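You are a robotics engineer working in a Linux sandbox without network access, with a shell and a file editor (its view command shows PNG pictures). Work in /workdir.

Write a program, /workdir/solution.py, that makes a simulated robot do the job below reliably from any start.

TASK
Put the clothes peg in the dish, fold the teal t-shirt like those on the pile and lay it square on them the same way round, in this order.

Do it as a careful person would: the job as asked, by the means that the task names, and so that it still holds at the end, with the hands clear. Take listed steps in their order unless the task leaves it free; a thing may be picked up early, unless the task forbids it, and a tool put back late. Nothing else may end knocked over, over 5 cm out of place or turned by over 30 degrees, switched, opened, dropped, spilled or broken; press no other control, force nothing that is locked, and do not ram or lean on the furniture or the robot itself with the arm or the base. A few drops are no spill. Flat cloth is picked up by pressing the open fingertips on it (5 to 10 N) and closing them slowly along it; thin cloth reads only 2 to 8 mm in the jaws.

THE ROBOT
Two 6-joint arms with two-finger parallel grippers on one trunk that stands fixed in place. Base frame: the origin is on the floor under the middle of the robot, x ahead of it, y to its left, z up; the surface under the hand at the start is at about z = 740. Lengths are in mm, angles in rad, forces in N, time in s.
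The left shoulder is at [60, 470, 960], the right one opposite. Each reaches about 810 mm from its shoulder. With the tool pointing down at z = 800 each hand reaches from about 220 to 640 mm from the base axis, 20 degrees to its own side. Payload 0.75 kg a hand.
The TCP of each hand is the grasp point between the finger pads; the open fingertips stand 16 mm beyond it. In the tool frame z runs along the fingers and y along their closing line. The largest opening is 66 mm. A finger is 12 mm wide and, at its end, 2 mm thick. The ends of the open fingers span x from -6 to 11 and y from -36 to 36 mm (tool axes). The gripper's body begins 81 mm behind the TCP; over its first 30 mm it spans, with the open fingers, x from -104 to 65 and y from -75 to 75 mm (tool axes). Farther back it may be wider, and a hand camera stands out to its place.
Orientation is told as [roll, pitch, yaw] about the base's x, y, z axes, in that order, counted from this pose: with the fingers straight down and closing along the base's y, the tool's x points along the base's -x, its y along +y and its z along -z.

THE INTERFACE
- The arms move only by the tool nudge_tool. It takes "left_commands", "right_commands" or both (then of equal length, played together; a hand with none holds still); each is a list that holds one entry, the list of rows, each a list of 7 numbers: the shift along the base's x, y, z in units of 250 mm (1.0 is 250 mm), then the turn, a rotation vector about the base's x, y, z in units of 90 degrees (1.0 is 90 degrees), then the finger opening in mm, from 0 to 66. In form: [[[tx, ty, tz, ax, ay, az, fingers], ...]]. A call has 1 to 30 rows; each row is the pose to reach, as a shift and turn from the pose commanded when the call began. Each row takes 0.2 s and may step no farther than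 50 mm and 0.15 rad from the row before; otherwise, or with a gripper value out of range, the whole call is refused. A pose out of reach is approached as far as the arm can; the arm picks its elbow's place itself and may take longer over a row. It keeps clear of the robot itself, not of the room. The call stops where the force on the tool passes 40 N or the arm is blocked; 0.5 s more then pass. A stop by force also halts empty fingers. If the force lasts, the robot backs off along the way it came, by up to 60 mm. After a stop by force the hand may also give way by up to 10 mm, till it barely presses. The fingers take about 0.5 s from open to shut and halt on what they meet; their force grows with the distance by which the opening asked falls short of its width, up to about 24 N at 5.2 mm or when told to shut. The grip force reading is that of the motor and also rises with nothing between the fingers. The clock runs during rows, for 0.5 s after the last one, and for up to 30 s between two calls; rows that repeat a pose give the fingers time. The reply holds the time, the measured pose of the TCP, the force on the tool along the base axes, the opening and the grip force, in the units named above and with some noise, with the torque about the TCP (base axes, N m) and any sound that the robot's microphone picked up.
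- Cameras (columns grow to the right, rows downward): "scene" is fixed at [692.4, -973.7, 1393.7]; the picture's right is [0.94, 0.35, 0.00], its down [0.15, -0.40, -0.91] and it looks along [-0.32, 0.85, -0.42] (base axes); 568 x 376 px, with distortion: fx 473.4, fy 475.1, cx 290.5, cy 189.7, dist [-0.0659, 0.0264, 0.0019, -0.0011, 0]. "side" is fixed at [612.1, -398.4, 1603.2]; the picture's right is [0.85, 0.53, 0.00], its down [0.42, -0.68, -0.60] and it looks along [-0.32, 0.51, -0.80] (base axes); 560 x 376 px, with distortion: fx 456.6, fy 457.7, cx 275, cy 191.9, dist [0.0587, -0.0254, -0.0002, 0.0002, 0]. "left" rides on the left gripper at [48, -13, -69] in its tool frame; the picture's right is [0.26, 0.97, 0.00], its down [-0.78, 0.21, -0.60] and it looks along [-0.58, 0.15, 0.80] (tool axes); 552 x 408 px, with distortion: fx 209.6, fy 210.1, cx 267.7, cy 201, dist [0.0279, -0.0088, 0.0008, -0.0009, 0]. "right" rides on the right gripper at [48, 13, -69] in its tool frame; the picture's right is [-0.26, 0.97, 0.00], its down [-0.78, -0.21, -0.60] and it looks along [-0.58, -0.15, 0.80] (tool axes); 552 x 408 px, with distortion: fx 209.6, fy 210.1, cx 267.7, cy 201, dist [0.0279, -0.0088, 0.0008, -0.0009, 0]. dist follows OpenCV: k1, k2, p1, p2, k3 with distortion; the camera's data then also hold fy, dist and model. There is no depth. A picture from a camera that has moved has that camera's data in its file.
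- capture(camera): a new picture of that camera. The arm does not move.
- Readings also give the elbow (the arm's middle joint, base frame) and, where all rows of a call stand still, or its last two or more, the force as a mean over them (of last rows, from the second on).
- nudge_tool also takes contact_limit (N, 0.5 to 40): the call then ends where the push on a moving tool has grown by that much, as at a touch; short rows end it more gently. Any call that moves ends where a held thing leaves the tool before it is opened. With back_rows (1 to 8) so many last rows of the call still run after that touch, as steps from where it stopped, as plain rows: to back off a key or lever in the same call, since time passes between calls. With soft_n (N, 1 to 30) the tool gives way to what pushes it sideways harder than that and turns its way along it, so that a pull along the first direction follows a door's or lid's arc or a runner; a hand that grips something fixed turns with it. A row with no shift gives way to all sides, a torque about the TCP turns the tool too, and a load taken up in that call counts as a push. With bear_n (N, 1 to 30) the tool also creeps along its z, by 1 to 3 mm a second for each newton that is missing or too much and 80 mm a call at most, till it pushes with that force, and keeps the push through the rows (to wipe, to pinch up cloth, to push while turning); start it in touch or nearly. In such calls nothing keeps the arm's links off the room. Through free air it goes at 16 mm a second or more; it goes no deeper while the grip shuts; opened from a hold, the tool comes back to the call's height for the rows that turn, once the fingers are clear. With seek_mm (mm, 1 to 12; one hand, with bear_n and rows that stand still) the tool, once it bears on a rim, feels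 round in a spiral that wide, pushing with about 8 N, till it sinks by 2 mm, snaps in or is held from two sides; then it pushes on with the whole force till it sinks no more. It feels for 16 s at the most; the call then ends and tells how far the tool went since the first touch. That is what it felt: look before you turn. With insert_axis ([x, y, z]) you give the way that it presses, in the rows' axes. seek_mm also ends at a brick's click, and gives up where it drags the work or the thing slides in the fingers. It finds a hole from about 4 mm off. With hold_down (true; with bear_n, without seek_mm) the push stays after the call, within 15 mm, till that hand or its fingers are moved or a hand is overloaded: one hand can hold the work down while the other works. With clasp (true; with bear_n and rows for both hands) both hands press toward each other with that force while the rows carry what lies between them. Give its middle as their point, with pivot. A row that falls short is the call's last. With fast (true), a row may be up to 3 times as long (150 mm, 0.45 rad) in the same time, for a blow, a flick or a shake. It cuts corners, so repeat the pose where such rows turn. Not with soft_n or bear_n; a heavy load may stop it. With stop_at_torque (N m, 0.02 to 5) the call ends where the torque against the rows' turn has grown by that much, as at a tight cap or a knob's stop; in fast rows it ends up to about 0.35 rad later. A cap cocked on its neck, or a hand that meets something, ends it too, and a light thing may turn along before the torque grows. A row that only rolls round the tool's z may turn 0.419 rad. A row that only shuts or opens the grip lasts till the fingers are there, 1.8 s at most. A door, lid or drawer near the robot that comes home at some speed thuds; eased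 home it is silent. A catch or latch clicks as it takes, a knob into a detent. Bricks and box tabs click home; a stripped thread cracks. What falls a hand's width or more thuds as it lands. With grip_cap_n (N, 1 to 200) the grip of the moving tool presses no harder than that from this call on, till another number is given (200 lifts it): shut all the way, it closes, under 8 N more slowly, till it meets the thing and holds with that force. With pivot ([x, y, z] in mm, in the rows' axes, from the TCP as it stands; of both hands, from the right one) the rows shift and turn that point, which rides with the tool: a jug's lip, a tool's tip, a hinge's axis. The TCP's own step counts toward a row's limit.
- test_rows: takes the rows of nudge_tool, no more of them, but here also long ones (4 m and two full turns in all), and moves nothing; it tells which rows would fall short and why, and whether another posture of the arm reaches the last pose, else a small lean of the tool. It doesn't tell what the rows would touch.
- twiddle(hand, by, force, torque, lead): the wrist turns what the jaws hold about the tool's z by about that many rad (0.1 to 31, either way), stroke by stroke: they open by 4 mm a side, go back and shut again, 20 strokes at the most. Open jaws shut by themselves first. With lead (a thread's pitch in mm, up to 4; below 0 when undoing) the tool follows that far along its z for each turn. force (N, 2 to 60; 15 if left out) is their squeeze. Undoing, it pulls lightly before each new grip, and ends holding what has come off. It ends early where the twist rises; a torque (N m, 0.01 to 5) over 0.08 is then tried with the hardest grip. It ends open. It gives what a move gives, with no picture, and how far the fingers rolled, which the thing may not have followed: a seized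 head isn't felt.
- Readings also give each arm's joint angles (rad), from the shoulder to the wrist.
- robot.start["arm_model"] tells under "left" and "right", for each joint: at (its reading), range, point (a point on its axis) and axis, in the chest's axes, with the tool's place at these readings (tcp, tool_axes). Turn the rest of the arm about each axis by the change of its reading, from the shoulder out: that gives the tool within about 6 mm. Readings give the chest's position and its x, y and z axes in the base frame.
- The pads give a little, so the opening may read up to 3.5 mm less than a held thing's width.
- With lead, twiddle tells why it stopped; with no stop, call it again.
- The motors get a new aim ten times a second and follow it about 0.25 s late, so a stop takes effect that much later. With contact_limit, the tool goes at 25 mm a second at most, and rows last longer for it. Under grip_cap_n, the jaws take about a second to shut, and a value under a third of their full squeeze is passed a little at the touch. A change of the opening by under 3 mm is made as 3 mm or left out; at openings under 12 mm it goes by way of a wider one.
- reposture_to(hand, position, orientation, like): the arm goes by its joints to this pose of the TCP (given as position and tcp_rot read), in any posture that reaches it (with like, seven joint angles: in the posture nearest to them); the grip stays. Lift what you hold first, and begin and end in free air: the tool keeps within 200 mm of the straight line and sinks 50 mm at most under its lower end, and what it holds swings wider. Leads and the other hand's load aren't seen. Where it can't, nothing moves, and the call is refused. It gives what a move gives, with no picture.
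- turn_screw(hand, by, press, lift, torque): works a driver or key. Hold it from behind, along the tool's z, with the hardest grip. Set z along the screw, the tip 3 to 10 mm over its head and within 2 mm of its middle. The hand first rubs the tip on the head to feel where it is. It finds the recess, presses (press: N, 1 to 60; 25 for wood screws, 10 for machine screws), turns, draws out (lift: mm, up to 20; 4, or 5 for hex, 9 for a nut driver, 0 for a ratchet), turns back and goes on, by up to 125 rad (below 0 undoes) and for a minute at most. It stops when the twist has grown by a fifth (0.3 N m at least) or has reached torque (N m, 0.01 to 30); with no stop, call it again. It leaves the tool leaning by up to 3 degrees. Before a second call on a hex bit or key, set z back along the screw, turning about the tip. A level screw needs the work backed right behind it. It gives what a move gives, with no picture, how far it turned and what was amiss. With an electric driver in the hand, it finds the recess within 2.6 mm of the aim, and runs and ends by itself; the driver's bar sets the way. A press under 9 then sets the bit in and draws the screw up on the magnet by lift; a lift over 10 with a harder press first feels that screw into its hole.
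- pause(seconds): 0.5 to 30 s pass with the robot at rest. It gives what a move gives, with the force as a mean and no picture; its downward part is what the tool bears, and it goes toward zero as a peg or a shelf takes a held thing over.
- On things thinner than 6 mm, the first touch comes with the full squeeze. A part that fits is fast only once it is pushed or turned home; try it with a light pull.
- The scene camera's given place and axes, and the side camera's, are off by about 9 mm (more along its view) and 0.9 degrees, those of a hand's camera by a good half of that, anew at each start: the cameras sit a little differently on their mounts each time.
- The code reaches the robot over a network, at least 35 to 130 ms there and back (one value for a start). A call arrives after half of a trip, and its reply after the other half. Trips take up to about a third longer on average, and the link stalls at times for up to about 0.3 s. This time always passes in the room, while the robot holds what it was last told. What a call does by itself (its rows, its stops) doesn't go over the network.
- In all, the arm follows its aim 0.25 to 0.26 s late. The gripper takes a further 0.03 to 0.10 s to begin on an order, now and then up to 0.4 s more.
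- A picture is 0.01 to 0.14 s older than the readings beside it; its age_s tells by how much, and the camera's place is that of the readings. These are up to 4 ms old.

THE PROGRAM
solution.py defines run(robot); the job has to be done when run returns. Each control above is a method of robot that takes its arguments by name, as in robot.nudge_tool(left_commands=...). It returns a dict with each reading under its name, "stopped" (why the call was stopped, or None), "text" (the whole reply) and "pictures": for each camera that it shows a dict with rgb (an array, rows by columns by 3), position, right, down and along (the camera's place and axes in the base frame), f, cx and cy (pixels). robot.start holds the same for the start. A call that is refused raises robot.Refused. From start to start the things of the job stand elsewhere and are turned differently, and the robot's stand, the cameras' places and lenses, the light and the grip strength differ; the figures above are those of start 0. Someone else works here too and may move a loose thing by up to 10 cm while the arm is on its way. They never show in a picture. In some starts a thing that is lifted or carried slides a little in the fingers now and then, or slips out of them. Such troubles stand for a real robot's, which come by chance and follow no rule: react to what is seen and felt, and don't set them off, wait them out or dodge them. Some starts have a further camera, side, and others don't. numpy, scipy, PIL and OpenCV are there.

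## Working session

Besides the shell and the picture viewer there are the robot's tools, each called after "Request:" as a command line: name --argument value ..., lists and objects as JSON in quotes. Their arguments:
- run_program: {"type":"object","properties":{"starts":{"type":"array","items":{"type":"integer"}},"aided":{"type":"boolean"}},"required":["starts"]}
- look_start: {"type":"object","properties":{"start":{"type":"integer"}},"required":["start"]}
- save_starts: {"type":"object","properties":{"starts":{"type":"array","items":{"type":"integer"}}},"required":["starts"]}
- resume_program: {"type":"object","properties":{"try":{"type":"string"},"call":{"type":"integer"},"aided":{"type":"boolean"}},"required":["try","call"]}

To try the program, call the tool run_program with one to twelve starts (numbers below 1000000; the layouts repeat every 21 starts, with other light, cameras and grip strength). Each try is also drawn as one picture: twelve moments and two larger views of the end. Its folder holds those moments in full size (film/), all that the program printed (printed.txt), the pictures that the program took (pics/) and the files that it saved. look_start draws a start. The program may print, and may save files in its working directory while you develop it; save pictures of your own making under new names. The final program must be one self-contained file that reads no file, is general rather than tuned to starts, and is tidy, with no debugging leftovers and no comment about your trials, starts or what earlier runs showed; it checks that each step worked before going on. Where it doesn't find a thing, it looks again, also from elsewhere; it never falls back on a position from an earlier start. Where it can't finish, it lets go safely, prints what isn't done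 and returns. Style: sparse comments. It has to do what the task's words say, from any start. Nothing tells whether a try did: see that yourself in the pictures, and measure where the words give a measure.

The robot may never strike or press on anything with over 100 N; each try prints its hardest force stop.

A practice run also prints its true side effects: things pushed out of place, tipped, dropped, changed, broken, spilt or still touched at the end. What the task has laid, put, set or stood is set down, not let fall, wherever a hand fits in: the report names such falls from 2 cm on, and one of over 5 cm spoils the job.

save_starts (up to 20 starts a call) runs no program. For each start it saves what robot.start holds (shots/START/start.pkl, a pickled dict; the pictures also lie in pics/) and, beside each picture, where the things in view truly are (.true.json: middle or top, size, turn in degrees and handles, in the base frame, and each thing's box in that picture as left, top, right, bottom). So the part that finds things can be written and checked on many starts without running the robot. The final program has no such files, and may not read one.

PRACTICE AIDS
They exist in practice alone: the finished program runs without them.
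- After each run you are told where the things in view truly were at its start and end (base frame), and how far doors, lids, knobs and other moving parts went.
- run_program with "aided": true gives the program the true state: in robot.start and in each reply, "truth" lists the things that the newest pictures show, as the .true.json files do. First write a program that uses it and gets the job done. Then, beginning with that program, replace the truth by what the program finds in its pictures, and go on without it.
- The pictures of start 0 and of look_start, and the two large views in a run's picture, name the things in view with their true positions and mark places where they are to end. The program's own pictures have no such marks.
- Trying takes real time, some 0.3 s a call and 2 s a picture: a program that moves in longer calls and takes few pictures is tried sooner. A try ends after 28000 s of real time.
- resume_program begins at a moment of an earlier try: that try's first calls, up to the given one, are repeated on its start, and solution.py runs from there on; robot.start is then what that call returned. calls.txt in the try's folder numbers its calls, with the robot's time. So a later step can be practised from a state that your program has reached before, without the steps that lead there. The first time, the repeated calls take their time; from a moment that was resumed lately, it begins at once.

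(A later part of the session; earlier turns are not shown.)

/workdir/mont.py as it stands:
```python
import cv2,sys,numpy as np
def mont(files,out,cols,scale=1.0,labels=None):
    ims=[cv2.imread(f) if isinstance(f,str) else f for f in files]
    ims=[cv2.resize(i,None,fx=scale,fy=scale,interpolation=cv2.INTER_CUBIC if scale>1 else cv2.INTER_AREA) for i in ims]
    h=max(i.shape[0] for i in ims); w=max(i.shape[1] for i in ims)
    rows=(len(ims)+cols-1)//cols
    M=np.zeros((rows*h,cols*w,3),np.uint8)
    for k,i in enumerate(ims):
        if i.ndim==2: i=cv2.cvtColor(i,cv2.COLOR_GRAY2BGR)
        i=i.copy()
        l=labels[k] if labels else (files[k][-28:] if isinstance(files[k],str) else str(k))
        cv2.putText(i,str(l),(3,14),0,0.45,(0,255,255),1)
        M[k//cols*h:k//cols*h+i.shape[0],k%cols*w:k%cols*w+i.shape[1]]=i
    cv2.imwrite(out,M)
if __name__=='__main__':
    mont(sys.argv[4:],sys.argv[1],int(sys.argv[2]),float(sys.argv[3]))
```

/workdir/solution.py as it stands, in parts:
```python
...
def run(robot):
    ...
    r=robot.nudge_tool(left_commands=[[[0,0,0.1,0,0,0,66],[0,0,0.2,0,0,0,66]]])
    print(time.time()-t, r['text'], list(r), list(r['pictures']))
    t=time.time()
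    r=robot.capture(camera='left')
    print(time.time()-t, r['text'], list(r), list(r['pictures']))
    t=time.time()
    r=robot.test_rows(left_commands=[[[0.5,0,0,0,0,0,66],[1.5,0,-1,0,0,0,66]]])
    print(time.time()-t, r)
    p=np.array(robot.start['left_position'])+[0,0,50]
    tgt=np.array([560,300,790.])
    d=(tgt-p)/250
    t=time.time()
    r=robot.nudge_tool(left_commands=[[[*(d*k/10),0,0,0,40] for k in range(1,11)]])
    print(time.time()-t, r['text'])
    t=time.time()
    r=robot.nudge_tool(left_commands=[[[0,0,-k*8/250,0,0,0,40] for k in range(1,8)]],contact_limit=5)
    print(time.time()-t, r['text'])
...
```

View /workdir/v/a.png

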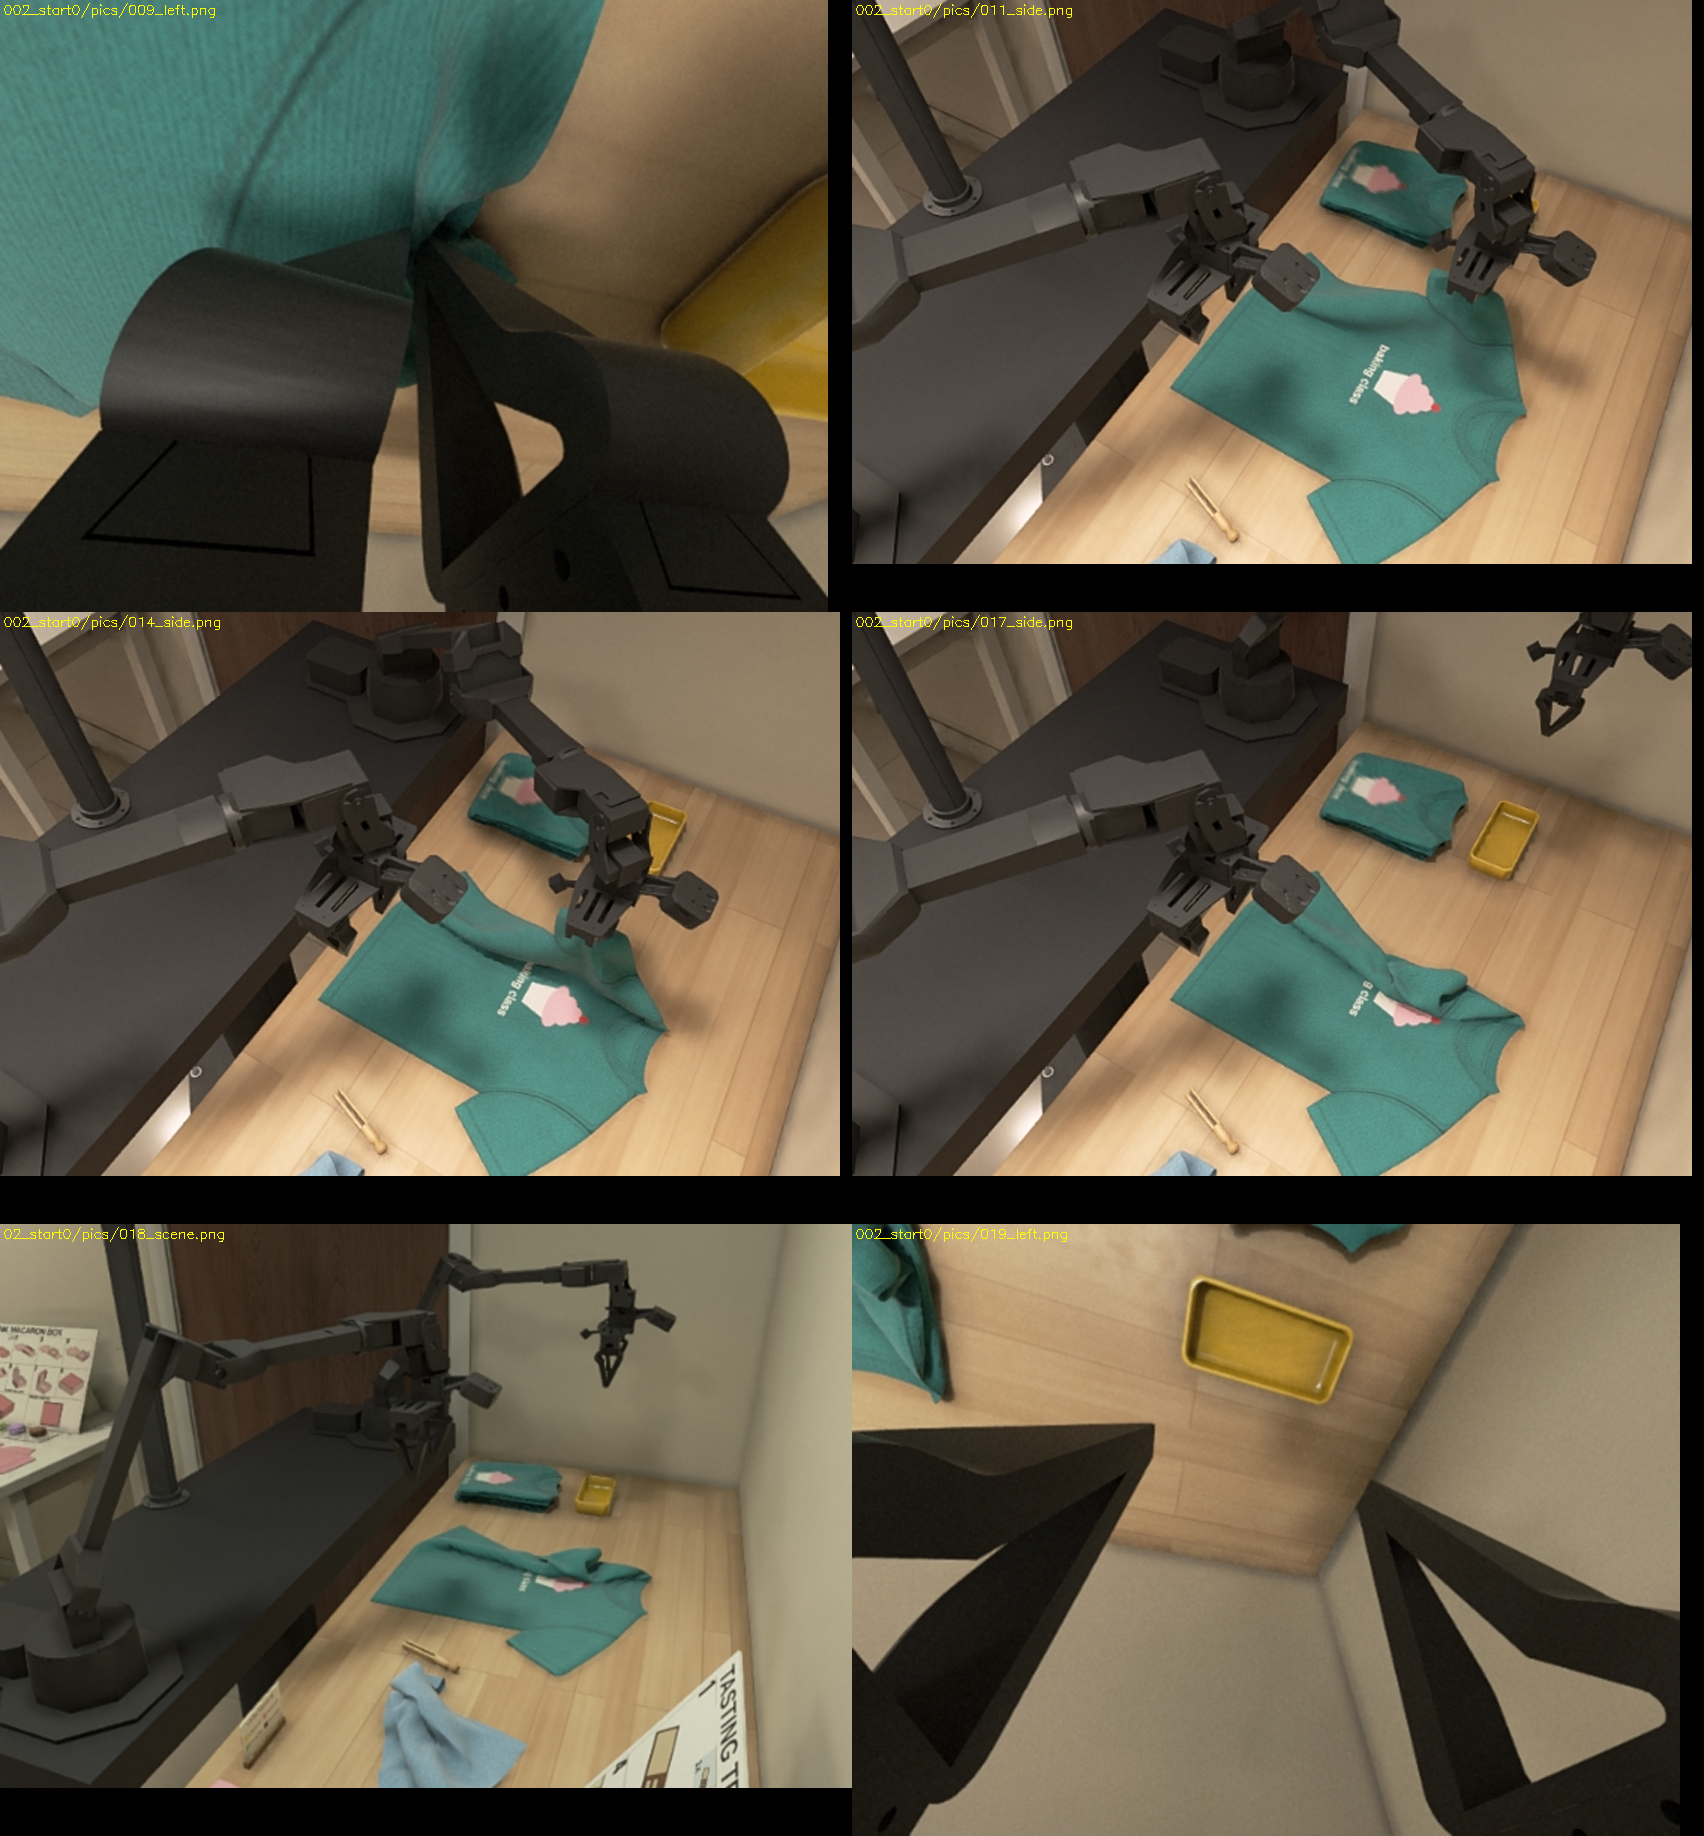

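```bash
cd /workdir; which gcc cc g++ clang tcc rustc go; python3 -c "import numba" ; python3 -c "import matplotlib"; python3 --version; cat > vis.py <<'E'
import cv2,numpy as np,json,pickle
def load(png):
    c=json.load(open(png[:-4]+'.json'))
    c={k:(np.array(v,float) if isinstance(v,list) else v) for k,v in c.items()}
    c['rgb']=cv2.imread(png)[:,:,::-1].copy()
    return c
def project(c,P):
    P=np.asarray(P,float)-c['position']
    z=P@c['along']; z=np.where(z>1,z,np.nan)
    x=P@c['right']/z; y=P@c['down']/z
    k1,k2,p1,p2,k3=c.get('dist',np.zeros(5))
    r2=x*x+y*y
    r2=np.where(r2<3.5,r2,np.nan)
    g=1+k1*r2+k2*r2**2+k3*r2**3
    return np.stack([c['f']*(x*g+2*p1*x*y+p2*(r2+2*x*x))+c['cx'],c.get('fy',c['f'])*(y*g+p1*(r2+2*y*y)+2*p2*x*y)+c['cy']],-1)
def ortho(c,z=742,x0=100,x1=900,y0=-400,y1=700,s=1.5,grid=True):
    X,Y=np.meshgrid(np.arange(x1,x0,-s),np.arange(y1,y0,-s),indexing='ij')
    uv=np.nan_to_num(project(c,np.stack([X,Y,np.full_like(X,z)],-1)),nan=-10).astype(np.float32)
    im=cv2.remap(c['rgb'][:,:,::-1],uv[...,0],uv[...,1],cv2.INTER_CUBIC)
    if grid:
        o=im.copy()
        for x in range(int(np.ceil(x0/100))*100,x1,100):
            r=int((x1-x)/s); cv2.line(o,(0,r),(9999,r),(255,255,255),1); cv2.putText(im,str(x),(2,r-2),0,0.4,(0,255,255),1);cv2.putText(o,str(x),(2,r-2),0,0.4,(0,255,255),1)
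        for y in range(int(np.ceil(y0/100))*100,y1,100):
            r=int((y1-y)/s); cv2.line(o,(r,0),(r,9999),(255,255,255),1); cv2.putText(im,str(y),(r+2,im.shape[0]-4),0,0.4,(0,255,255),1);cv2.putText(o,str(y),(r+2,im.shape[0]-4),0,0.4,(0,255,255),1)
        im=cv2.addWeighted(o,0.35,im,0.65,0)
    return im
E
python3 -c "
from vis import *
from mont import mont
for i in range(20):
    s=pickle.load(open(f'shots/{i}/start.pkl','rb')); print(i,s['arm_model']['left']['point'][1],s['arm_model']['right']['point'][1],[round(s['pictures'][c]['f']) for c in s['pictures']],[s['pictures'][c]['rgb'].shape[:2] for c in s['pictures']],s['pictures']['scene']['position'],s['pictures'].get('side',{}).get('position'))
mont([ortho(load('shots/0/pics/000_side.png')),ortho(load('shots/0/pics/000_side.png'),z=833),ortho(load('shots/9/pics/000_side.png')),ortho(load('shots/0/pics/000_scene.png'),z=833),ortho(load('shots/0/pics/000_left.png')),ortho(load('shots/0/pics/000_right.png'))],'v/a.png',2)
"
```

```text
Python 3.13.15
0 [60.0, 470.0, 0.0] [60.0, -470.0, 0.0] [473, 210, 210, 457] [(376, 568), (408, 552), (408, 552), (376, 560)] [ 692.4 -973.7 1393.7] [ 612.1 -398.4 1603.2]
1 [60.0, 470.0, 0.0] [60.0, -470.0, 0.0] [473, 210, 210, 417] [(376, 568), (408, 552), (408, 552), (376, 560)] [-115.  -579.6 1268.8] [ 484.4 -554.5 1458.3]
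2 [60.0, 470.0, 0.0] [60.0, -470.0, 0.0] [453, 210, 210, 367] [(376, 568), (408, 552), (408, 552), (376, 560)] [ 707.4 -697.4 1187.2] [ 235.6 -550.2 1589.7]
3 [60.0, 470.0, 0.0] [60.0, -470.0, 0.0] [473, 210, 210, 451] [(376, 568), (408, 552), (408, 552), (376, 560)] [ 505.9 -691.5 1199. ] [ 499.  -322.9 1684. ]
4 [60.0, 470.0, 0.0] [60.0, -470.0, 0.0] [473, 210, 210, 479] [(376, 568), (408, 552), (408, 552), (376, 560)] [ 386.4 -717.4 1054.7] [ 661.5 -431.1 1502.6]
5 [60.0, 470.0, 0.0] [60.0, -470.0, 0.0] [473, 210, 210, 502] [(376, 568), (408, 552), (408, 552), (376, 560)] [ 560.3 -689.7 1192. ] [ 290.7 -785.2 1764.5]
6 [60.0, 470.0, 0.0] [60.0, -470.0, 0.0] [473, 210, 210, 502] [(376, 568), (408, 552), (408, 552), (376, 560)] [ 192.2 -765.8 1105.3] [ 718.9 -635.  1862. ]
7 [60.0, 470.0, 0.0] [60.0, -470.0, 0.0] [433, 210, 210, 502] [(376, 568), (408, 552), (408, 552), (376, 560)] [ 339.4 -693.4 1269.4] [ 466.2 -834.6 2253.5]
8 [60.0, 470.0, 0.0] [60.0, -470.0, 0.0] [473, 210, 210, 502] [(376, 568), (408, 552), (408, 552), (376, 560)] [ 440.  -754.2 1064.6] [ 334.6 -824.  1741.6]
9 [60.0, 470.0, 0.0] [60.0, -470.0, 0.0] [467, 210, 210, 351] [(376, 568), (408, 552), (408, 552), (376, 560)] [ 503.8 -702.  1280.2] [ 701.4  525.1 1679. ]
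10 [60.0, 470.0, 0.0] [60.0, -470.0, 0.0] [468, 210, 210, 502] [(376, 568), (408, 552), (408, 552), (376, 560)] [ 638.4 -725.1 1195.1] [ 327.8 -916.1 1698. ]
11 [60.0, 470.0, 0.0] [60.0, -470.0, 0.0] [473, 210, 210, 502] [(376, 568), (408, 552), (408, 552), (376, 560)] [  167.1 -1103.9  1311.7] [  565.6 -1275.4  1842.3]
12 [60.0, 470.0, 0.0] [60.0, -470.0, 0.0] [473, 210, 210, 502] [(376, 568), (408, 552), (408, 552), (376, 560)] [ 552.1 -701.2 1061.2] [ 226.7 -776.5 1765. ]
13 [60.0, 470.0, 0.0] [60.0, -470.0, 0.0] [473, 210, 210, 429] [(376, 568), (408, 552), (408, 552), (376, 560)] [ 325.4 -769.3 1065.6] [ 506.5 -457.8 1585.2]
14 [60.0, 470.0, 0.0] [60.0, -470.0, 0.0] [473, 210, 210, 502] [(376, 568), (408, 552), (408, 552), (376, 560)] [ 122.6 -706.1 1085.2] [  359.4 -1125.4  1957.4]
15 [60.0, 470.0, 0.0] [60.0, -470.0, 0.0] [454, 210, 210, 386] [(376, 568), (408, 552), (408, 552), (376, 560)] [ 700.6 -703.2 1157.1] [ 129.9 -586.4 1522.9]
16 [60.0, 470.0, 0.0] [60.0, -470.0, 0.0] [473, 210, 210, 502] [(376, 568), (408, 552), (408, 552), (376, 560)] [ 517.8 -680.9 1149. ] [ 687.9 -208.9 1654.4]
17 [60.0, 470.0, 0.0] [60.0, -470.0, 0.0] [473, 210, 210, 502] [(376, 568), (408, 552), (408, 552), (376, 560)] [ 219.9 -719.8 1087.5] [ 589.2 -910.3 1534.4]
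18 [60.0, 470.0, 0.0] [60.0, -470.0, 0.0] [473, 210, 210, 502] [(376, 568), (408, 552), (408, 552), (376, 560)] [ 574.4 -680.9 1057. ] [ 588.8 -938.3 2114.9]
19 [60.0, 470.0, 0.0] [60.0, -470.0, 0.0] [468, 210, 210, 424] [(376, 568), (408, 552), (408, 552), (376, 560)] [ 685.1 -745.9 1079.6] [ 664.5 -354.2 1669. ]which: no gcc in (/usr/local/sbin:/usr/local/bin:/usr/sbin:/usr/bin:/sbin:/bin)
which: no cc in (/usr/local/sbin:/usr/local/bin:/usr/sbin:/usr/bin:/sbin:/bin)
which: no g++ in (/usr/local/sbin:/usr/local/bin:/usr/sbin:/usr/bin:/sbin:/bin)
which: no clang in (/usr/local/sbin:/usr/local/bin:/usr/sbin:/usr/bin:/sbin:/bin)
which: no tcc in (/usr/local/sbin:/usr/local/bin:/usr/sbin:/usr/bin:/sbin:/bin)
which: no rustc in (/usr/local/sbin:/usr/local/bin:/usr/sbin:/usr/bin:/sbin:/bin)
which: no go in (/usr/local/sbin:/usr/local/bin:/usr/sbin:/usr/bin:/sbin:/bin)
Traceback (most recent call last):
  File "<string>", line 1, in <module>
    import numba
ModuleNotFoundError: No module named 'numba'
Traceback (most recent call last):
  File "<string>", line 1, in <module>
    import matplotlib
ModuleNotFoundError: No module named 'matplotlib'
```

View /workdir/v/a.png

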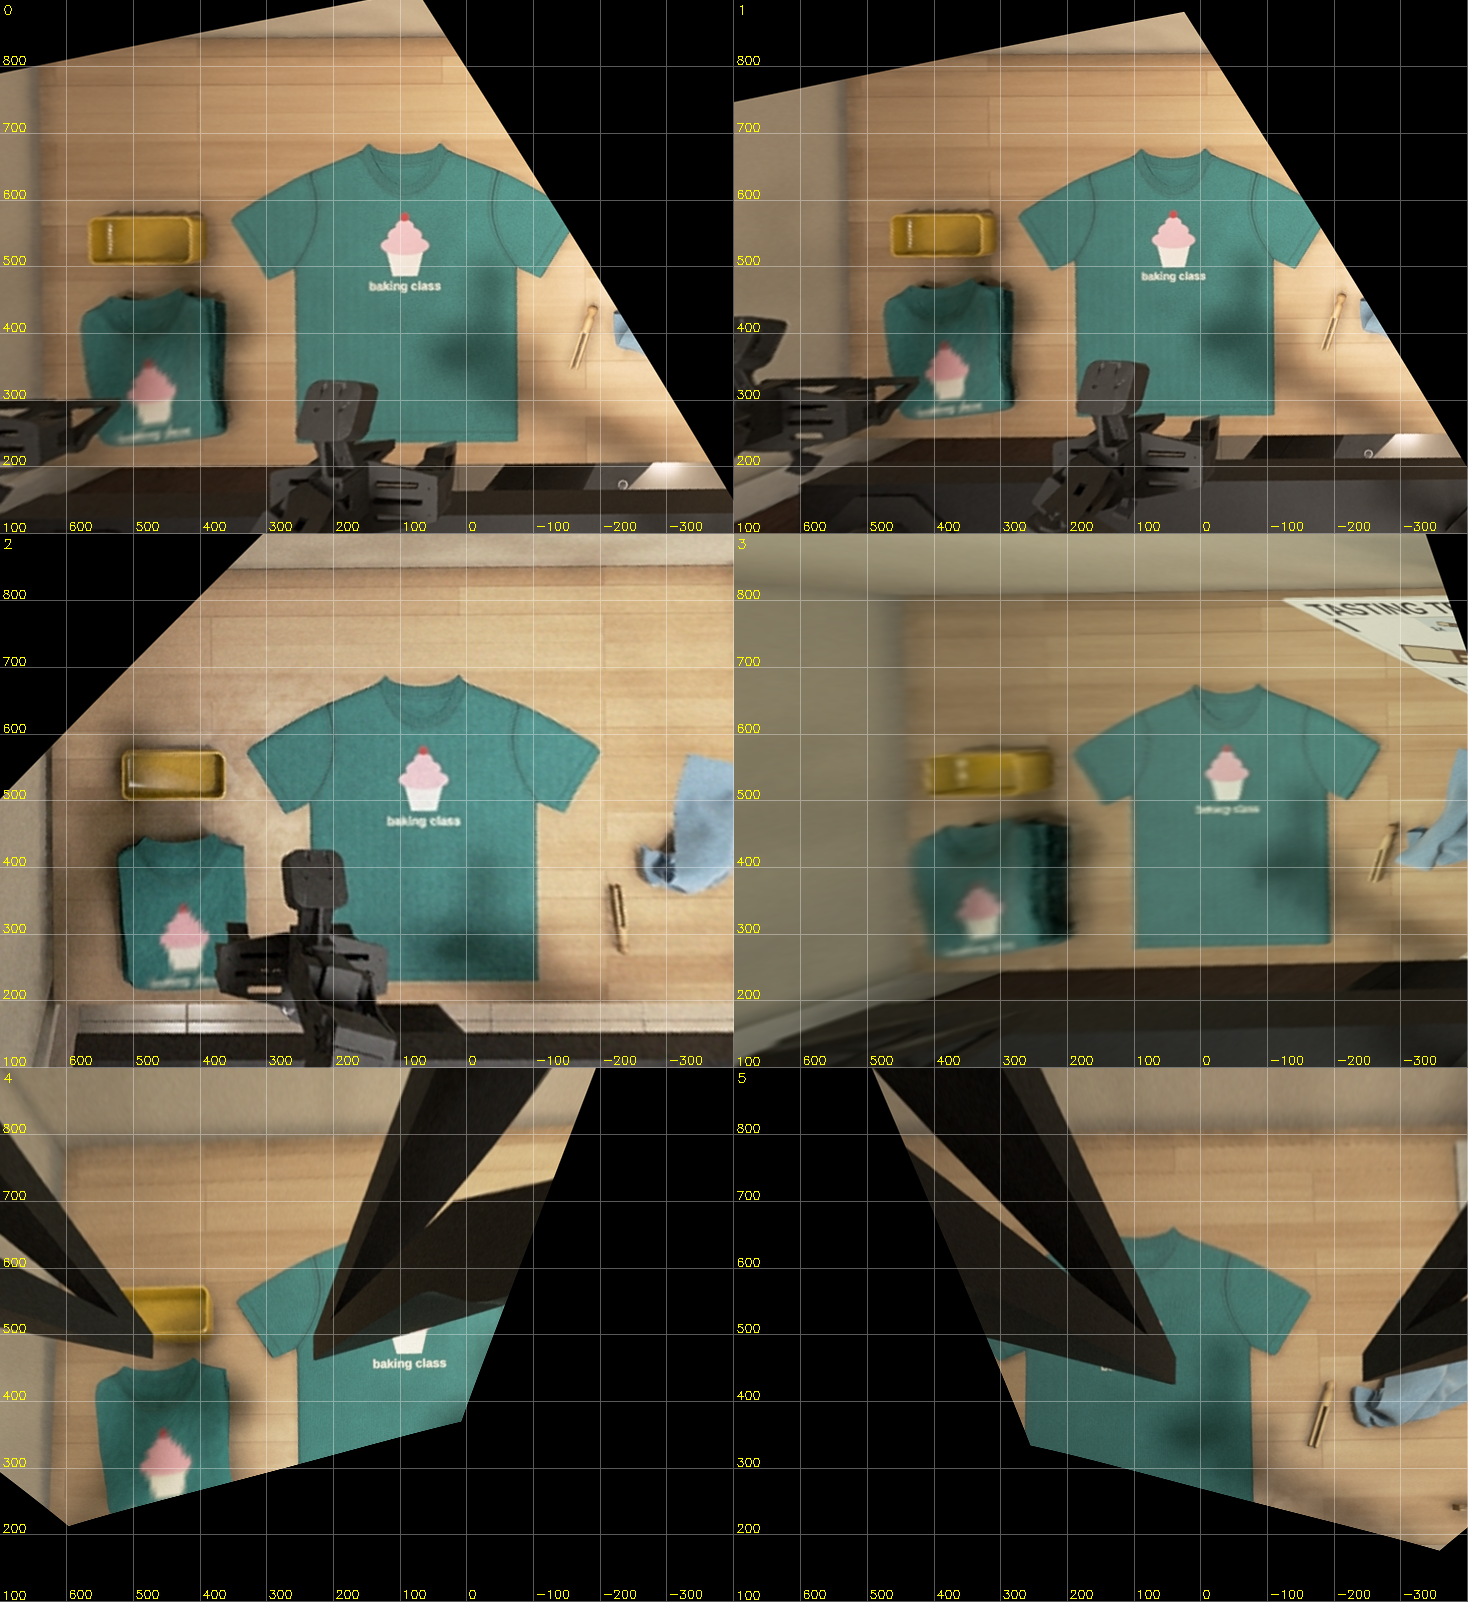

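```bash
cd /workdir; cat > lib.py <<'E'
import numpy as np, time, os, json
from scipy.spatial.transform import Rotation as Rot
R0=np.diag([-1.,1,-1])
HANDS=('left','right')
SH={'left':np.array([60,470,960.]),'right':np.array([60,-470,960.])}
TABLE=740.
WR=200.
TIP=np.array([2.5,0,16.])
def V(*a): return np.array(a,float)
def unit(v): return np.asarray(v,float)/np.linalg.norm(v)
def rv(v): return Rot.from_rotvec(v).as_matrix()
def rotvec(R): return Rot.from_matrix(R).as_rotvec()
def Rz(a): return rv([0,0,a])
def tool(yaw,lean=0.):
    """yaw: heading of the lean; closing line is horizontal and across it"""
    return Rz(yaw)@rv([0,-lean,0])@R0
def wrist_dist(h,tip,R):
    return np.linalg.norm(tip-R@TIP-WR*R[:,2]-SH[h])
def reach(h,tip,R,lim=580):
    """lean R the least so that the wrist is in reach"""
    tip=np.asarray(tip,float)
    if wrist_dist(h,tip,R)<=lim: return R
    ax=unit(np.cross(R[:,2],tip-SH[h]))
    for a in np.arange(0,1.6,0.005):
        Q=rv(ax*a)@R
        if wrist_dist(h,tip,Q)<=lim: break
    return Q
def pinch_pose(h,tip,yaw,lim=585,maxlean=0.72,minlean=0):
    for d in np.arange(0,1.6,0.03):
        for s in (1,-1):
            for l in np.arange(minlean,maxlean+1e-6,0.02):
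                for sl in (1,-1):
                    R=tool(yaw+s*d,l*sl)
                    if wrist_dist(h,tip,R)<=lim: return R
    return None
class Arms:
    def __init__(s,robot):
        s.r=robot; s.last=robot.start; s.t0=time.time(); s.n=0
        s.cmd={h:s.meas(h) for h in HANDS}
        s.grip={h:(66. if s.last[h+'_finger_gap']>60 else 0. if s.last[h+'_finger_gap']<12 else s.last[h+'_finger_gap']) for h in HANDS}
        if os.path.exists('/workdir/resume.json') and robot.start['time_s']>0:
            st=json.load(open('/workdir/resume.json'))
            s.cmd={h:(np.array(st['cmd'][h][0]),np.array(st['cmd'][h][1])) for h in HANDS}; s.grip=st['grip']; s.n=st['n']
    def meas(s,h):
        return np.array(s.last[h+'_position']),Rot.from_euler('xyz',s.last[h+'_tcp_rot']).as_matrix()@R0
    def tip(s,h):
        p,R=s.meas(h); return p+R@TIP
    def ctip(s,h):
        p,R=s.cmd[h]; return p+R@TIP
    def log(s,tag,hands):
        L=s.last
        o=f"[{s.n}] {tag} t={L['time_s']} real={time.time()-s.t0:.0f}"
        for h in hands:
            o+=f" | {h[0]} tip={s.tip(h).round(1)} lag={(s.ctip(h)-s.tip(h)).round(1)} F={L[h+'_ft_force']} gap={L[h+'_finger_gap']} g={L[h+'_gripper_force']}"
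        extra=[l for l in L['text'].split('\n') if not l.startswith(('left_','right_','chest','time_s')) and 'joints allow' not in l]
        print(o,L['stopped'] or '',*extra,flush=True)
        with open('log.jsonl','a') as f:
            f.write(json.dumps({'n':s.n,'tag':tag,'cmd':{h:[s.cmd[h][0].tolist(),s.cmd[h][1].tolist()] for h in HANDS},'grip':s.grip,'r':{k:v for k,v in L.items() if k not in('pictures','text','arm_model')}})+'\n')
    def play(s,paths,tag='',**kw):
        """paths: hand -> list of (tip, R, grip)"""
        n=max(len(p) for p in paths.values())
        paths={h:list(p)+[p[-1]]*(n-len(p)) for h,p in paths.items()}
        for i in range(0,n,30):
            cmds={};tcp={}
            for h,p in paths.items():
                p0,Rc=s.cmd[h]
                tcp[h]=[(t-R@TIP,R) for t,R,g in p[i:i+30]]
                cmds[h+'_commands']=[[[*map(float,(q-p0)/250),*map(float,rotvec(R@Rc.T)/(np.pi/2)),float(g)] for (q,R),(_,_,g) in zip(tcp[h],p[i:i+30])]]
            s.last=s.r.nudge_tool(**cmds,**kw); s.n+=1
            for h,p in paths.items():
                if s.last['stopped']:
                    pts=[s.cmd[h]]+tcp[h]; m=s.meas(h)[0]; best=None
                    for (a,Ra),(b,Rb) in zip(pts,pts[1:]):
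                        d=b-a; f=np.clip((m-a)@d/max(d@d,1e-9),0,1); e=np.linalg.norm(a+f*d-m)
                        if best is None or e<best[0]: best=(e,a+f*d,Ra if f<.5 else Rb)
                    s.cmd[h]=best[1:]
                else: s.cmd[h]=tcp[h][-1]
                s.grip[h]=float(p[i:i+30][-1][2])
            s.log(tag,paths)
            if s.last['stopped']: return False
        return True
    def rows(s,way,step=35,turn=0.13,auto=True):
        """way: hand -> list of (tip,R,grip) keyframes, the same number for each hand"""
        out={h:[] for h in way}
        cur={h:(s.ctip(h),s.cmd[h][1],s.grip[h]) for h in way}
        for k in range(len(next(iter(way.values())))):
            nxt={h:tuple(c if w is None else w for w,c in zip(way[h][k],cur[h])) for h in way}
            n=max(1,*[int(np.ceil(np.linalg.norm(nxt[h][0]-cur[h][0])/step)) for h in way])
            while True:
                seg={};ok=True
                for h in way:
                    (a,Ra,ga),(b,Rb,gb)=cur[h],nxt[h]; w=rotvec(Rb@Ra.T); seg[h]=[]
                    pt,pR=out[h][-1][:2] if out[h] else (a,Ra)
                    for i in range(1,n+1):
                        t=a+(b-a)*i/n; R=rv(w*i/n)@Ra
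                        if auto: R=reach(h,t,R,592)
                        if np.linalg.norm(rotvec(R@pR.T))>turn or np.linalg.norm(t-R@TIP-pt+pR@TIP)>49: ok=False
                        seg[h].append((t,R,ga+(gb-ga)*i/n)); pt,pR=t,R
                if ok or n>60: break
                n+=1
            for h in way: out[h]+=seg[h]
            cur=nxt
        return out
    def go(s,way,tag='',step=35,**kw):
        return s.play(s.rows(way,step),tag,**kw)
    def settle(s,tg,tag='settle'):
        s.play({h:[(s.ctip(h)+(t-s.tip(h)),s.cmd[h][1],s.grip[h])] for h,t in tg.items()},tag)
    def snap(s,*cams):
        for c in cams:
            r=s.r.capture(camera=c); s.n+=1
        for t in r.get('truth',[]):
            if t['name']=='teal t-shirt': print('   shirt',t)
        return r
    def pinch(s,tg,w=36,press=9,z=TABLE+2):
        """tg: hand -> (xy, R)"""
        hov={h:V(*p[:2],z+18) for h,(p,R) in tg.items()}
        s.go({h:[(hov[h]+[0,0,50],R,w),(hov[h],R,w)] for h,(p,R) in tg.items()},'hover',step=48)
        s.settle(hov)
        c={h:s.ctip(h) for h in tg}
        dz={h:s.tip(h)[2]-z+press+3 for h in tg}
        s.play({h:[(c[h]-[0,0,dz[h]*f],tg[h][1],w) for f in (.4,.8,1)] for h in tg},'press')
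        c={h:s.ctip(h) for h in tg}
        s.play({h:[(c[h]-[0,0,.1*(i+1)],tg[h][1],g) for i,g in enumerate([w*.8,w*.6,w*.4,0,0,0])] for h in tg},'close')
E
cat > solution.py <<'E'
import sys; sys.path.insert(0,'/workdir')
from lib import *
def run(robot):
    var=int(os.getcwd().split('start')[-1].split('_')[0])//21
    A=Arms(robot); z=TABLE
    sh=[t for t in robot.start['truth'] if t['name']=='teal t-shirt'][0]
    x0=sh['own_corners'][0][0]; y0=sh['neck'][1]
    S=lambda u,v,h=0:V(x0+u,y0+v,z+h)
    if var in(0,1):
        pl,pr=S(405,94),S(20,94)
        Rl=pinch_pose('left',pl,0); Rr=pinch_pose('right',pr,0)
        A.go({'left':[(pl+[-60,0,150],Rl,36)],'right':[(pr+[20,-60,150],Rr,36)]},step=48)
        A.pinch({'left':(pl,Rl),'right':(pr,Rr)})
        A.snap('left','right')
        L=370
        def two(c,ang,h):
            d=V(np.cos(ang),np.sin(ang),0)*L/2; c=V(*c,z+h)
            return {'left':(c+d,Rz(ang)@tool(0),0),'right':(c-d,Rz(ang)@tool(0),0)}
        def seq(*ks):
            ks=[two(*k) for k in ks]
            return {h:[k[h] for k in ks] for h in HANDS}
        A.go({'left':[(pl+[-20,-20,90],Rl,0)],'right':[(pr+[0,-20,90],Rr,0)]},'lift')
        A.snap('side')
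        if var==0:
            A.go(seq(((430,120),0.4,200),((380,70),0.9,300),((330,50),np.pi/2,370)),'up')
            A.snap('side','scene')
            A.go(seq(((260,50),np.pi/2,350),((330,50),np.pi/2,280)),'down')
            A.snap('side','scene')
            A.go(seq(((450,50),np.pi/2,170),((560,50),np.pi/2,60),((590,50),np.pi/2,12)),'down')
        else:
            A.go(seq(((430,120),0.4,160),((450,70),0.9,190),((480,50),np.pi/2,190)),'up')
            A.snap('side','scene')
            A.go(seq(((480,50),np.pi/2,150),((400,50),np.pi/2,80)),'down')
            A.snap('side','scene')
            A.go(seq(((320,50),np.pi/2,40),((290,50),np.pi/2,12)),'down')
        A.snap('side')
    else:
        pl,pr=S(18,110),S(18,-110)
        Rl=tool(-np.pi/2); Rr=tool(np.pi/2)
        A.go({'left':[(pl+[40,40,150],Rl,36)],'right':[(pr+[40,-40,150],Rr,36)]},step=48)
        A.pinch({'left':(pl,Rl),'right':(pr,Rr)})
        A.snap('left','right')
        def seq(*ks):
            return {'left':[(V(x,y+105,z+h),Rl,0) for x,y,h in ks],'right':[(V(x,y-105,z+h),Rr,0) for x,y,h in ks]}
        A.go(seq((270,80,100),(330,40,300),(330,0,460)),'up')
        A.snap('side','scene')
        A.go(seq((270,0,440),(360,0,360)),'down')
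        A.snap('side','scene')
        A.go(seq((520,0,200),(620,0,80),(650,0,15)),'down')
        A.snap('side')
    A.go({h:[(A.ctip(h)+[0,0,1],None,50),(A.ctip(h)+[0,0,2],None,50),(A.ctip(h)+[-30,0,80],None,50)] for h in HANDS},'release',step=25)
    A.go({'left':[(V(380,380,1000),tool(0),66)],'right':[(V(330,-330,1000),tool(0),66)]},'away',step=48)
    A.snap('side','scene')
E
(for i in $(seq 1 60); do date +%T; top -bn1 | head -12 | tail -6; sleep 20; done > /tmp/top.log 2>&1 &)
```

```text
(no output)
```

Request:
run_program --starts '[0,21,42]' --aided true

```text
start 0: the program ran to its end; ended at 20 s after 21 calls; force stops 0; side effects: none; picture: runs/003_start0/film.png
truly, at the start (base frame, mm): clothes peg middle [393.0, -178.0, 748.0], turned 162.0 degrees; class dish top [545.0, 460.0, 745.0], turned -90.0 degrees; teal t-shirt middle [468.0, 90.0, 742.0], its own corners (two of the hem, then the upper outer ends) [[237.0, 257.0, 742.0], [237.0, -76.0, 742.0], [583.0, -162.0, 743.0], [583.0, 342.0, 743.0]], the middle of its top edge [671.0, 90.0, 742.0], 100% lying open; folded teal t-shirt middle [361.0, 442.0, 771.0], turned -84.0 degrees; folded teal t-shirt middle [361.0, 448.0, 750.0], turned -87.0 degrees; dish middle [545.0, 460.0, 755.0], turned -90.0 degrees; napkin middle [440.0, -330.0, 755.0], its own corners [[436.0, -238.0, 741.0], [396.0, -324.0, 741.0], [435.0, -487.0, 741.0], [569.0, -301.0, 741.0]], 31% lying open; flavour card middle [255.0, -410.0, 773.0], turned -90.0 degrees
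truly, at the end (base frame, mm): clothes peg middle [393.0, -178.0, 748.0], turned 162.0 degrees; class dish top [545.0, 460.0, 745.0], turned -90.0 degrees; teal t-shirt middle [468.0, 90.0, 742.0], its own corners (two of the hem, then the upper outer ends) [[237.0, 257.0, 742.0], [237.0, -76.0, 742.0], [583.0, -162.0, 743.0], [583.0, 342.0, 743.0]], the middle of its top edge [671.0, 90.0, 742.0], 100% lying open; folded teal t-shirt middle [361.0, 442.0, 771.0], turned -84.0 degrees; folded teal t-shirt middle [361.0, 448.0, 750.0], turned -87.0 degrees; dish middle [545.0, 460.0, 755.0], turned -90.0 degrees
 shirt {'name': 'teal t-shirt', 'centre': [468.0, 90.0, 742.0], 'corners': [[237.0, -76.0, 742.0], [583.0, -162.0, 743.0], [583.0, 342.0, 743.0], [237.0, 257.0, 742.0]], 'top_z': 747.0, 'own_corners': [[237.0, 257.0, 742.0], [237.0, -76.0, 742.0], [583.0, -162.0, 743.0], [583.0, 342.0, 743.0]], 'lies_open': 1.0, 'neck': [671.0, 90.0, 742.0]}
[13] down t=13.4 real=20 | l tip=[606.4 178.8 832.9] lag=[-276.4   56.2  187.1] F=[-10.8, 4.9, -0.3] gap=0.0 g=18.9 | r tip=[258.5 113.1 928.7] lag=[  71.5 -248.1   91.3] F=[-1.2, 0.3, 2.4] gap=0.0 g=18.3 
   shirt {'name': 'teal t-shirt', 'centre': [468.0, 90.0, 742.0], 'corners': [[237.0, -76.0, 742.0], [583.0, -162.0, 743.0], [583.0, 342.0, 743.0], [237.0, 257.0, 742.0]], 'top_z': 747.0, 'own_corners': [[237.0, 257.0, 742.0], [237.0, -76.0, 742.0], [583.0, -162.0, 743.0], [583.0, 342.0, 743.0]], 'lies_open': 1.0, 'neck': [671.0, 90.0, 742.0]}
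[16] down t=14.7 real=23 | l tip=[638.6 181.2 794.4] lag=[-48.6  53.8 -42.4] F=[-0.9, 0.4, -0.6] gap=0.0 g=18.7 | r tip=[303.7 111.1 879.6] lag=[ 286.3 -246.1 -127.6] F=[-3.3, -10.7, -1.0] gap=0.0 g=17.9  left hand out of reach, approached as far as the arm can: row 2 (row 2: joint 2 at its end (1 is at the shoulder); short by 20.0 mm and 0.0 rad)
   shirt {'name': 'teal t-shirt', 'centre': [468.0, 90.0, 742.0], 'corners': [[237.0, -76.0, 742.0], [583.0, -162.0, 743.0], [583.0, 342.0, 743.0], [237.0, 257.0, 742.0]], 'top_z': 747.0, 'own_corners': [[237.0, 257.0, 742.0], [237.0, -76.0, 742.0], [583.0, -162.0, 743.0], [583.0, 342.0, 743.0]], 'lies_open': 1.0, 'neck': [671.0, 90.0, 742.0]}
[18] release t=16.8 real=26 | l tip=[609.2 183.1 859.9] lag=[-49.2  51.9 -27.9] F=[1.9, -1.3, -3.4] gap=49.8 g=0.1 | r tip=[277.4 113.5 942. ] lag=[ 282.6 -248.5 -110. ] F=[0.3, -0.2, -3.1] gap=49.8 g=0.1 
[19] away t=20.1 real=28 | l tip=[ 436.6  318.  1050.3] lag=[-56.6  62.  -50.3] F=[7.1, -3.2, 2.3] gap=65.0 g=0.0 | r tip=[  64.6  -67.8 1113. ] lag=[ 265.4 -262.2 -113. ] F=[0.5, 7.2, 1.6] gap=63.8 g=0.1  right hand out of reach, approached as far as the arm can: row 13 (row 13: joint 5 at its end (1 is at the shoulder); short by 22.0 mm and 0.105 rad)
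   shirt {'name': 'teal t-shirt', 'centre': [468.0, 90.0, 742.0], 'corners': [[237.0, -76.0, 742.0], [583.0, -162.0, 743.0], [583.0, 342.0, 743.0], [237.0, 257.0, 742.0]], 'top_z': 747.0, 'own_corners': [[237.0, 257.0, 742.0], [237.0, -76.0, 742.0], [583.0, -162.0, 743.0], [583.0, 342.0, 743.0]], 'lies_open': 1.0, 'neck': [671.0, 90.0, 742.0]}

start 21: the program ran to its end; ended at 21 s after 21 calls; force stops 0; side effects: none; picture: runs/003_start21/film.png
truly, at the start (base frame, mm): clothes peg middle [393.0, -178.0, 748.0], turned 162.0 degrees; class dish top [545.0, 460.0, 745.0], turned -90.0 degrees; teal t-shirt middle [468.0, 90.0, 742.0], its own corners (two of the hem, then the upper outer ends) [[237.0, 257.0, 742.0], [237.0, -76.0, 742.0], [583.0, -162.0, 743.0], [583.0, 342.0, 743.0]], the middle of its top edge [671.0, 90.0, 742.0], 100% lying open; folded teal t-shirt middle [361.0, 442.0, 771.0], turned -84.0 degrees; folded teal t-shirt middle [361.0, 448.0, 750.0], turned -87.0 degrees; dish middle [545.0, 460.0, 755.0], turned -90.0 degrees
truly, at the end (base frame, mm): clothes peg middle [393.0, -178.0, 748.0], turned 162.0 degrees; class dish top [545.0, 460.0, 745.0], turned -90.0 degrees; teal t-shirt middle [456.0, 109.0, 742.0], its own corners (two of the hem, then the upper outer ends) [[222.0, 269.0, 742.0], [237.0, -63.0, 742.0], [569.0, -142.0, 742.0], [569.0, 359.0, 742.0]], the middle of its top edge [656.0, 111.0, 742.0], 100% lying open; dish middle [545.0, 460.0, 755.0], turned -90.0 degrees; folded teal t-shirt middle [361.0, 442.0, 771.0], turned -84.0 degrees; folded teal t-shirt middle [361.0, 448.0, 750.0], turned -87.0 degrees
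 901.6] lag=[-124.8   52.1   28.4] F=[0.3, 0.8, -1.9] gap=0.0 g=19.0 | r tip=[ 255.8   81.2 1015.1] lag=[ 224.2 -216.2  -85.1] F=[-2.8, -8.3, -2.4] gap=0.0 g=19.4  right hand out of reach, approached as far as the arm can: row 4 (row 4: the arm is stretched; short by 5.0 mm and 0.035 rad)
   shirt {'name': 'teal t-shirt', 'centre': [468.0, 90.0, 742.0], 'corners': [[237.0, -76.0, 742.0], [583.0, -162.0, 743.0], [583.0, 342.0, 743.0], [237.0, 257.0, 742.0]], 'top_z': 747.0, 'own_corners': [[237.0, 257.0, 742.0], [237.0, -76.0, 742.0], [583.0, -162.0, 743.0], [583.0, 342.0, 743.0]], 'lies_open': 1.0, 'neck': [671.0, 90.0, 742.0]}
[13] down t=13.6 real=24 | l tip=[522.6 186.9 794.6] lag=[-122.6   48.1   25.4] F=[7.9, -5.1, -3.2] gap=0.0 g=19.1 | r tip=[178.4  77.8 896.4] lag=[ 221.6 -212.8  -76.4] F=[1.7, 12.2, 0.0] gap=0.0 g=18.8 
   shirt {'name': 'teal t-shirt', 'centre': [468.0, 90.0, 742.0], 'corners': [[237.0, -76.0, 742.0], [583.0, -162.0, 743.0], [583.0, 342.0, 743.0], [237.0, 257.0, 742.0]], 'top_z': 747.0, 'own_corners': [[237.0, 257.0, 742.0], [237.0, -76.0, 742.0], [583.0, -162.0, 743.0], [583.0, 342.0, 743.0]], 'lies_open': 1.0, 'neck': [671.0, 90.0, 742.0]}
[16] down t=15.4 real=29 | l tip=[421.3 188.5 742.8] lag=[-131.3   46.5    9.2] F=[6.3, -2.4, 2.9] gap=0.0 g=18.5 | r tip=[ 68.2  77.7 843.8] lag=[ 221.8 -212.7  -91.8] F=[-0.5, 0.7, 2.5] gap=0.0 g=18.4 
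   shirt {'name': 'teal t-shirt', 'centre': [467.0, 90.0, 742.0], 'corners': [[236.0, -77.0, 742.0], [583.0, -162.0, 743.0], [580.0, 342.0, 743.0], [237.0, 256.0, 742.0]], 'top_z': 747.0, 'own_corners': [[237.0, 256.0, 742.0], [236.0, -77.0, 742.0], [583.0, -162.0, 743.0], [580.0, 342.0, 743.0]], 'lies_open': 1.0, 'neck': [669.0, 92.0, 742.0]}
[18] release t=17.3 real=37 | l tip=[387.3 187.5 814.7] lag=[-127.3   47.5   17.3] F=[5.1, -3.1, -2.8] gap=50.2 g=0.1 | r tip=[ 39.6  76.4 904.6] lag=[ 220.4 -211.4  -72.6] F=[0.2, 1.0, -3.6] gap=50.2 g=0.1 
[19] away t=21.0 real=39 | l tip=[503.3 325.  986. ] lag=[-123.3   55.    14. ] F=[-8.7, 0.9, -2.3] gap=63.7 g=0.1 | r tip=[ 109.9 -115.5 1087.3] lag=[ 220.1 -214.5  -87.3] F=[0.5, 4.6, 0.9] gap=65.8 g=0.1 
   shirt {'name': 'teal t-shirt', 'centre': [456.0, 109.0, 742.0], 'corners': [[237.0, -63.0, 742.0], [569.0, -142.0, 742.0], [569.0, 359.0, 742.0], [222.0, 269.0, 742.0]], 'top_z': 747.0, 'own_corners': [[222.0, 269.0, 742.0], [237.0, -63.0, 742.0], [569.0, -142.0, 742.0], [569.0, 359.0, 742.0]], 'lies_open': 1.0, 'neck': [656.0, 111.0, 742.0]}

start 42: the program ran to its end; ended at 30 s after 19 calls; force stops 1, the hardest at 47 N; side effects: none; picture: runs/003_start42/film.png
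truly, at the start (base frame, mm): clothes peg middle [393.0, -178.0, 748.0], turned 162.0 degrees; class dish top [545.0, 460.0, 745.0], turned -90.0 degrees; teal t-shirt middle [468.0, 90.0, 742.0], its own corners (two of the hem, then the upper outer ends) [[237.0, 256.0, 742.0], [237.0, -77.0, 742.0], [583.0, -163.0, 743.0], [583.0, 342.0, 743.0]], the middle of its top edge [671.0, 90.0, 742.0], 100% lying open; folded teal t-shirt middle [361.0, 442.0, 771.0], turned -84.0 degrees; folded teal t-shirt middle [361.0, 448.0, 750.0], turned -87.0 degrees; dish middle [545.0, 460.0, 755.0], turned -90.0 degrees; napkin middle [440.0, -330.0, 755.0], its own corners [[436.0, -238.0, 741.0], [396.0, -324.0, 741.0], [434.0, -487.0, 741.0], [569.0, -301.0, 741.0]], 31% lying open
truly, at the end (base frame, mm): clothes peg middle [392.0, -179.0, 748.0], turned 160.0 degrees; class dish top [545.0, 460.0, 745.0], turned -90.0 degrees; teal t-shirt middle [484.0, -8.0, 747.0], its own corners (two of the hem, then the upper outer ends) [[623.0, 151.0, 756.0], [621.0, -165.0, 751.0], [454.0, -177.0, 742.0], [373.0, 176.0, 741.0]], the middle of its top edge [289.0, -25.0, 744.0], 78% lying open; folded teal t-shirt middle [361.0, 442.0, 771.0], turned -84.0 degrees; folded teal t-shirt middle [361.0, 448.0, 750.0], turned -87.0 degrees; flavour card middle [255.0, -410.0, 773.0], turned -90.0 degrees; napkin middle [440.0, -330.0, 755.0], its own corners [[436.0, -238.0, 741.0], [396.0, -324.0, 741.0], [434.0, -487.0, 741.0], [569.0, -301.0, 741.0]], 31% lying open; dish middle [545.0, 460.0, 755.0], turned -90.0 degrees; iced petit four middle [277.0, -530.0, 764.0], turned -96.0 degrees; iced petit four middle [277.0, -607.0, 763.0], turned -92.0 degrees; door lever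 middle [39.0, 672.0, 1021.0], turned to -0.0 degrees (shut 0.0, open 40.0); sample plate middle [277.0, -645.0, 743.0], turned -90.0 degrees
truly, parts that move: door lever turns from 0 (shut) to 40 (open) degrees: -0 at the start, -0 to -0 on the way, -0 at the end
shirt', 'centre': [353.0, -7.0, 987.0], 'corners': [[376.0, -167.0, 846.0], [392.0, 155.0, 833.0], [331.0, 163.0, 847.0], [311.0, -125.0, 864.0]], 'top_z': 1210.0, 'own_corners': [[329.0, 158.0, 1185.0], [338.0, -149.0, 1174.0], [321.0, -131.0, 851.0], [342.0, 161.0, 834.0]], 'lies_open': 0.11, 'neck': [336.0, -36.0, 788.0]}
[11] down t=20.9 real=91 | l tip=[ 365.3  135.9 1100.5] lag=[ -5.3 -30.9  -0.5] F=[0.5, -1.0, 2.4] gap=2.9 g=33.2 | r tip=[ 381.3 -123.2 1101.5] lag=[-21.3  18.2  -1.5] F=[-6.9, -6.6, -5.2] gap=3.1 g=32.8  stops so far: 1, the hardest at 47 N
   shirt {'name': 'teal t-shirt', 'centre': [371.0, -8.0, 896.0], 'corners': [[312.0, -106.0, 754.0], [430.0, -205.0, 768.0], [425.0, 175.0, 754.0], [352.0, 158.0, 1104.0]], 'top_z': 1111.0, 'own_corners': [[352.0, 158.0, 1104.0], [364.0, -156.0, 1087.0], [430.0, -194.0, 762.0], [418.0, 167.0, 748.0]], 'lies_open': 0.21, 'neck': [287.0, -23.0, 745.0]}
[14] down t=24.5 real=110 | l tip=[637.4 137.5 767.6] lag=[ 12.6 -32.5 -12.6] F=[-10.4, 3.6, 2.4] gap=2.9 g=32.8 | r tip=[ 640.7 -122.8  785.7] lag=[  9.3  17.8 -30.7] F=[3.4, 3.2, -1.8] gap=3.1 g=33.2  right hand out of reach, approached as far as the arm can: row 14 (row 14: joint 2 at its end (1 is at the shoulder); short by 25.0 mm and 0.035 rad) stops so far: 1, the hardest at 47 N
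   shirt {'name': 'teal t-shirt', 'centre': [483.0, -6.0, 751.0], 'corners': [[313.0, -104.0, 747.0], [654.0, -164.0, 772.0], [655.0, 163.0, 752.0], [365.0, 188.0, 758.0]], 'top_z': 797.0, 'own_corners': [[626.0, 160.0, 764.0], [626.0, -155.0, 763.0], [454.0, -177.0, 741.0], [373.0, 176.0, 741.0]], 'lies_open': 0.74, 'neck': [290.0, -25.0, 747.0]}
[16] release t=26.3 real=118 | l tip=[613.9 142.4 833.1] lag=[  6.1 -37.4   1.9] F=[12.0, -7.6, -2.3] gap=50.3 g=0.1 | r tip=[ 618.  -129.2  860.6] lag=[  2.   24.2 -25.6] F=[13.7, 6.6, -0.5] gap=50.1 g=0.0  stops so far: 1, the hardest at 47 N
[17] away t=29.5 real=121 | l tip=[ 378.8  410.6 1018.4] lag=[  1.2 -30.6 -18.4] F=[5.9, -0.2, 1.6] gap=64.4 g=0.1 | r tip=[ 334.7 -346.5 1051.3] lag=[ -4.7  16.5 -51.3] F=[5.0, 1.3, 2.3] gap=64.0 g=0.2  stops so far: 1, the hardest at 47 N
   shirt {'name': 'teal t-shirt', 'centre': [484.0, -8.0, 747.0], 'corners': [[313.0, -104.0, 747.0], [664.0, -172.0, 748.0], [661.0, 157.0, 746.0], [366.0, 189.0, 757.0]], 'top_z': 783.0, 'own_corners': [[623.0, 151.0, 756.0], [621.0, -165.0, 751.0], [454.0, -177.0, 742.0], [373.0, 176.0, 741.0]], 'lies_open': 0.78, 'neck': [289.0, -25.0, 744.0]}
```

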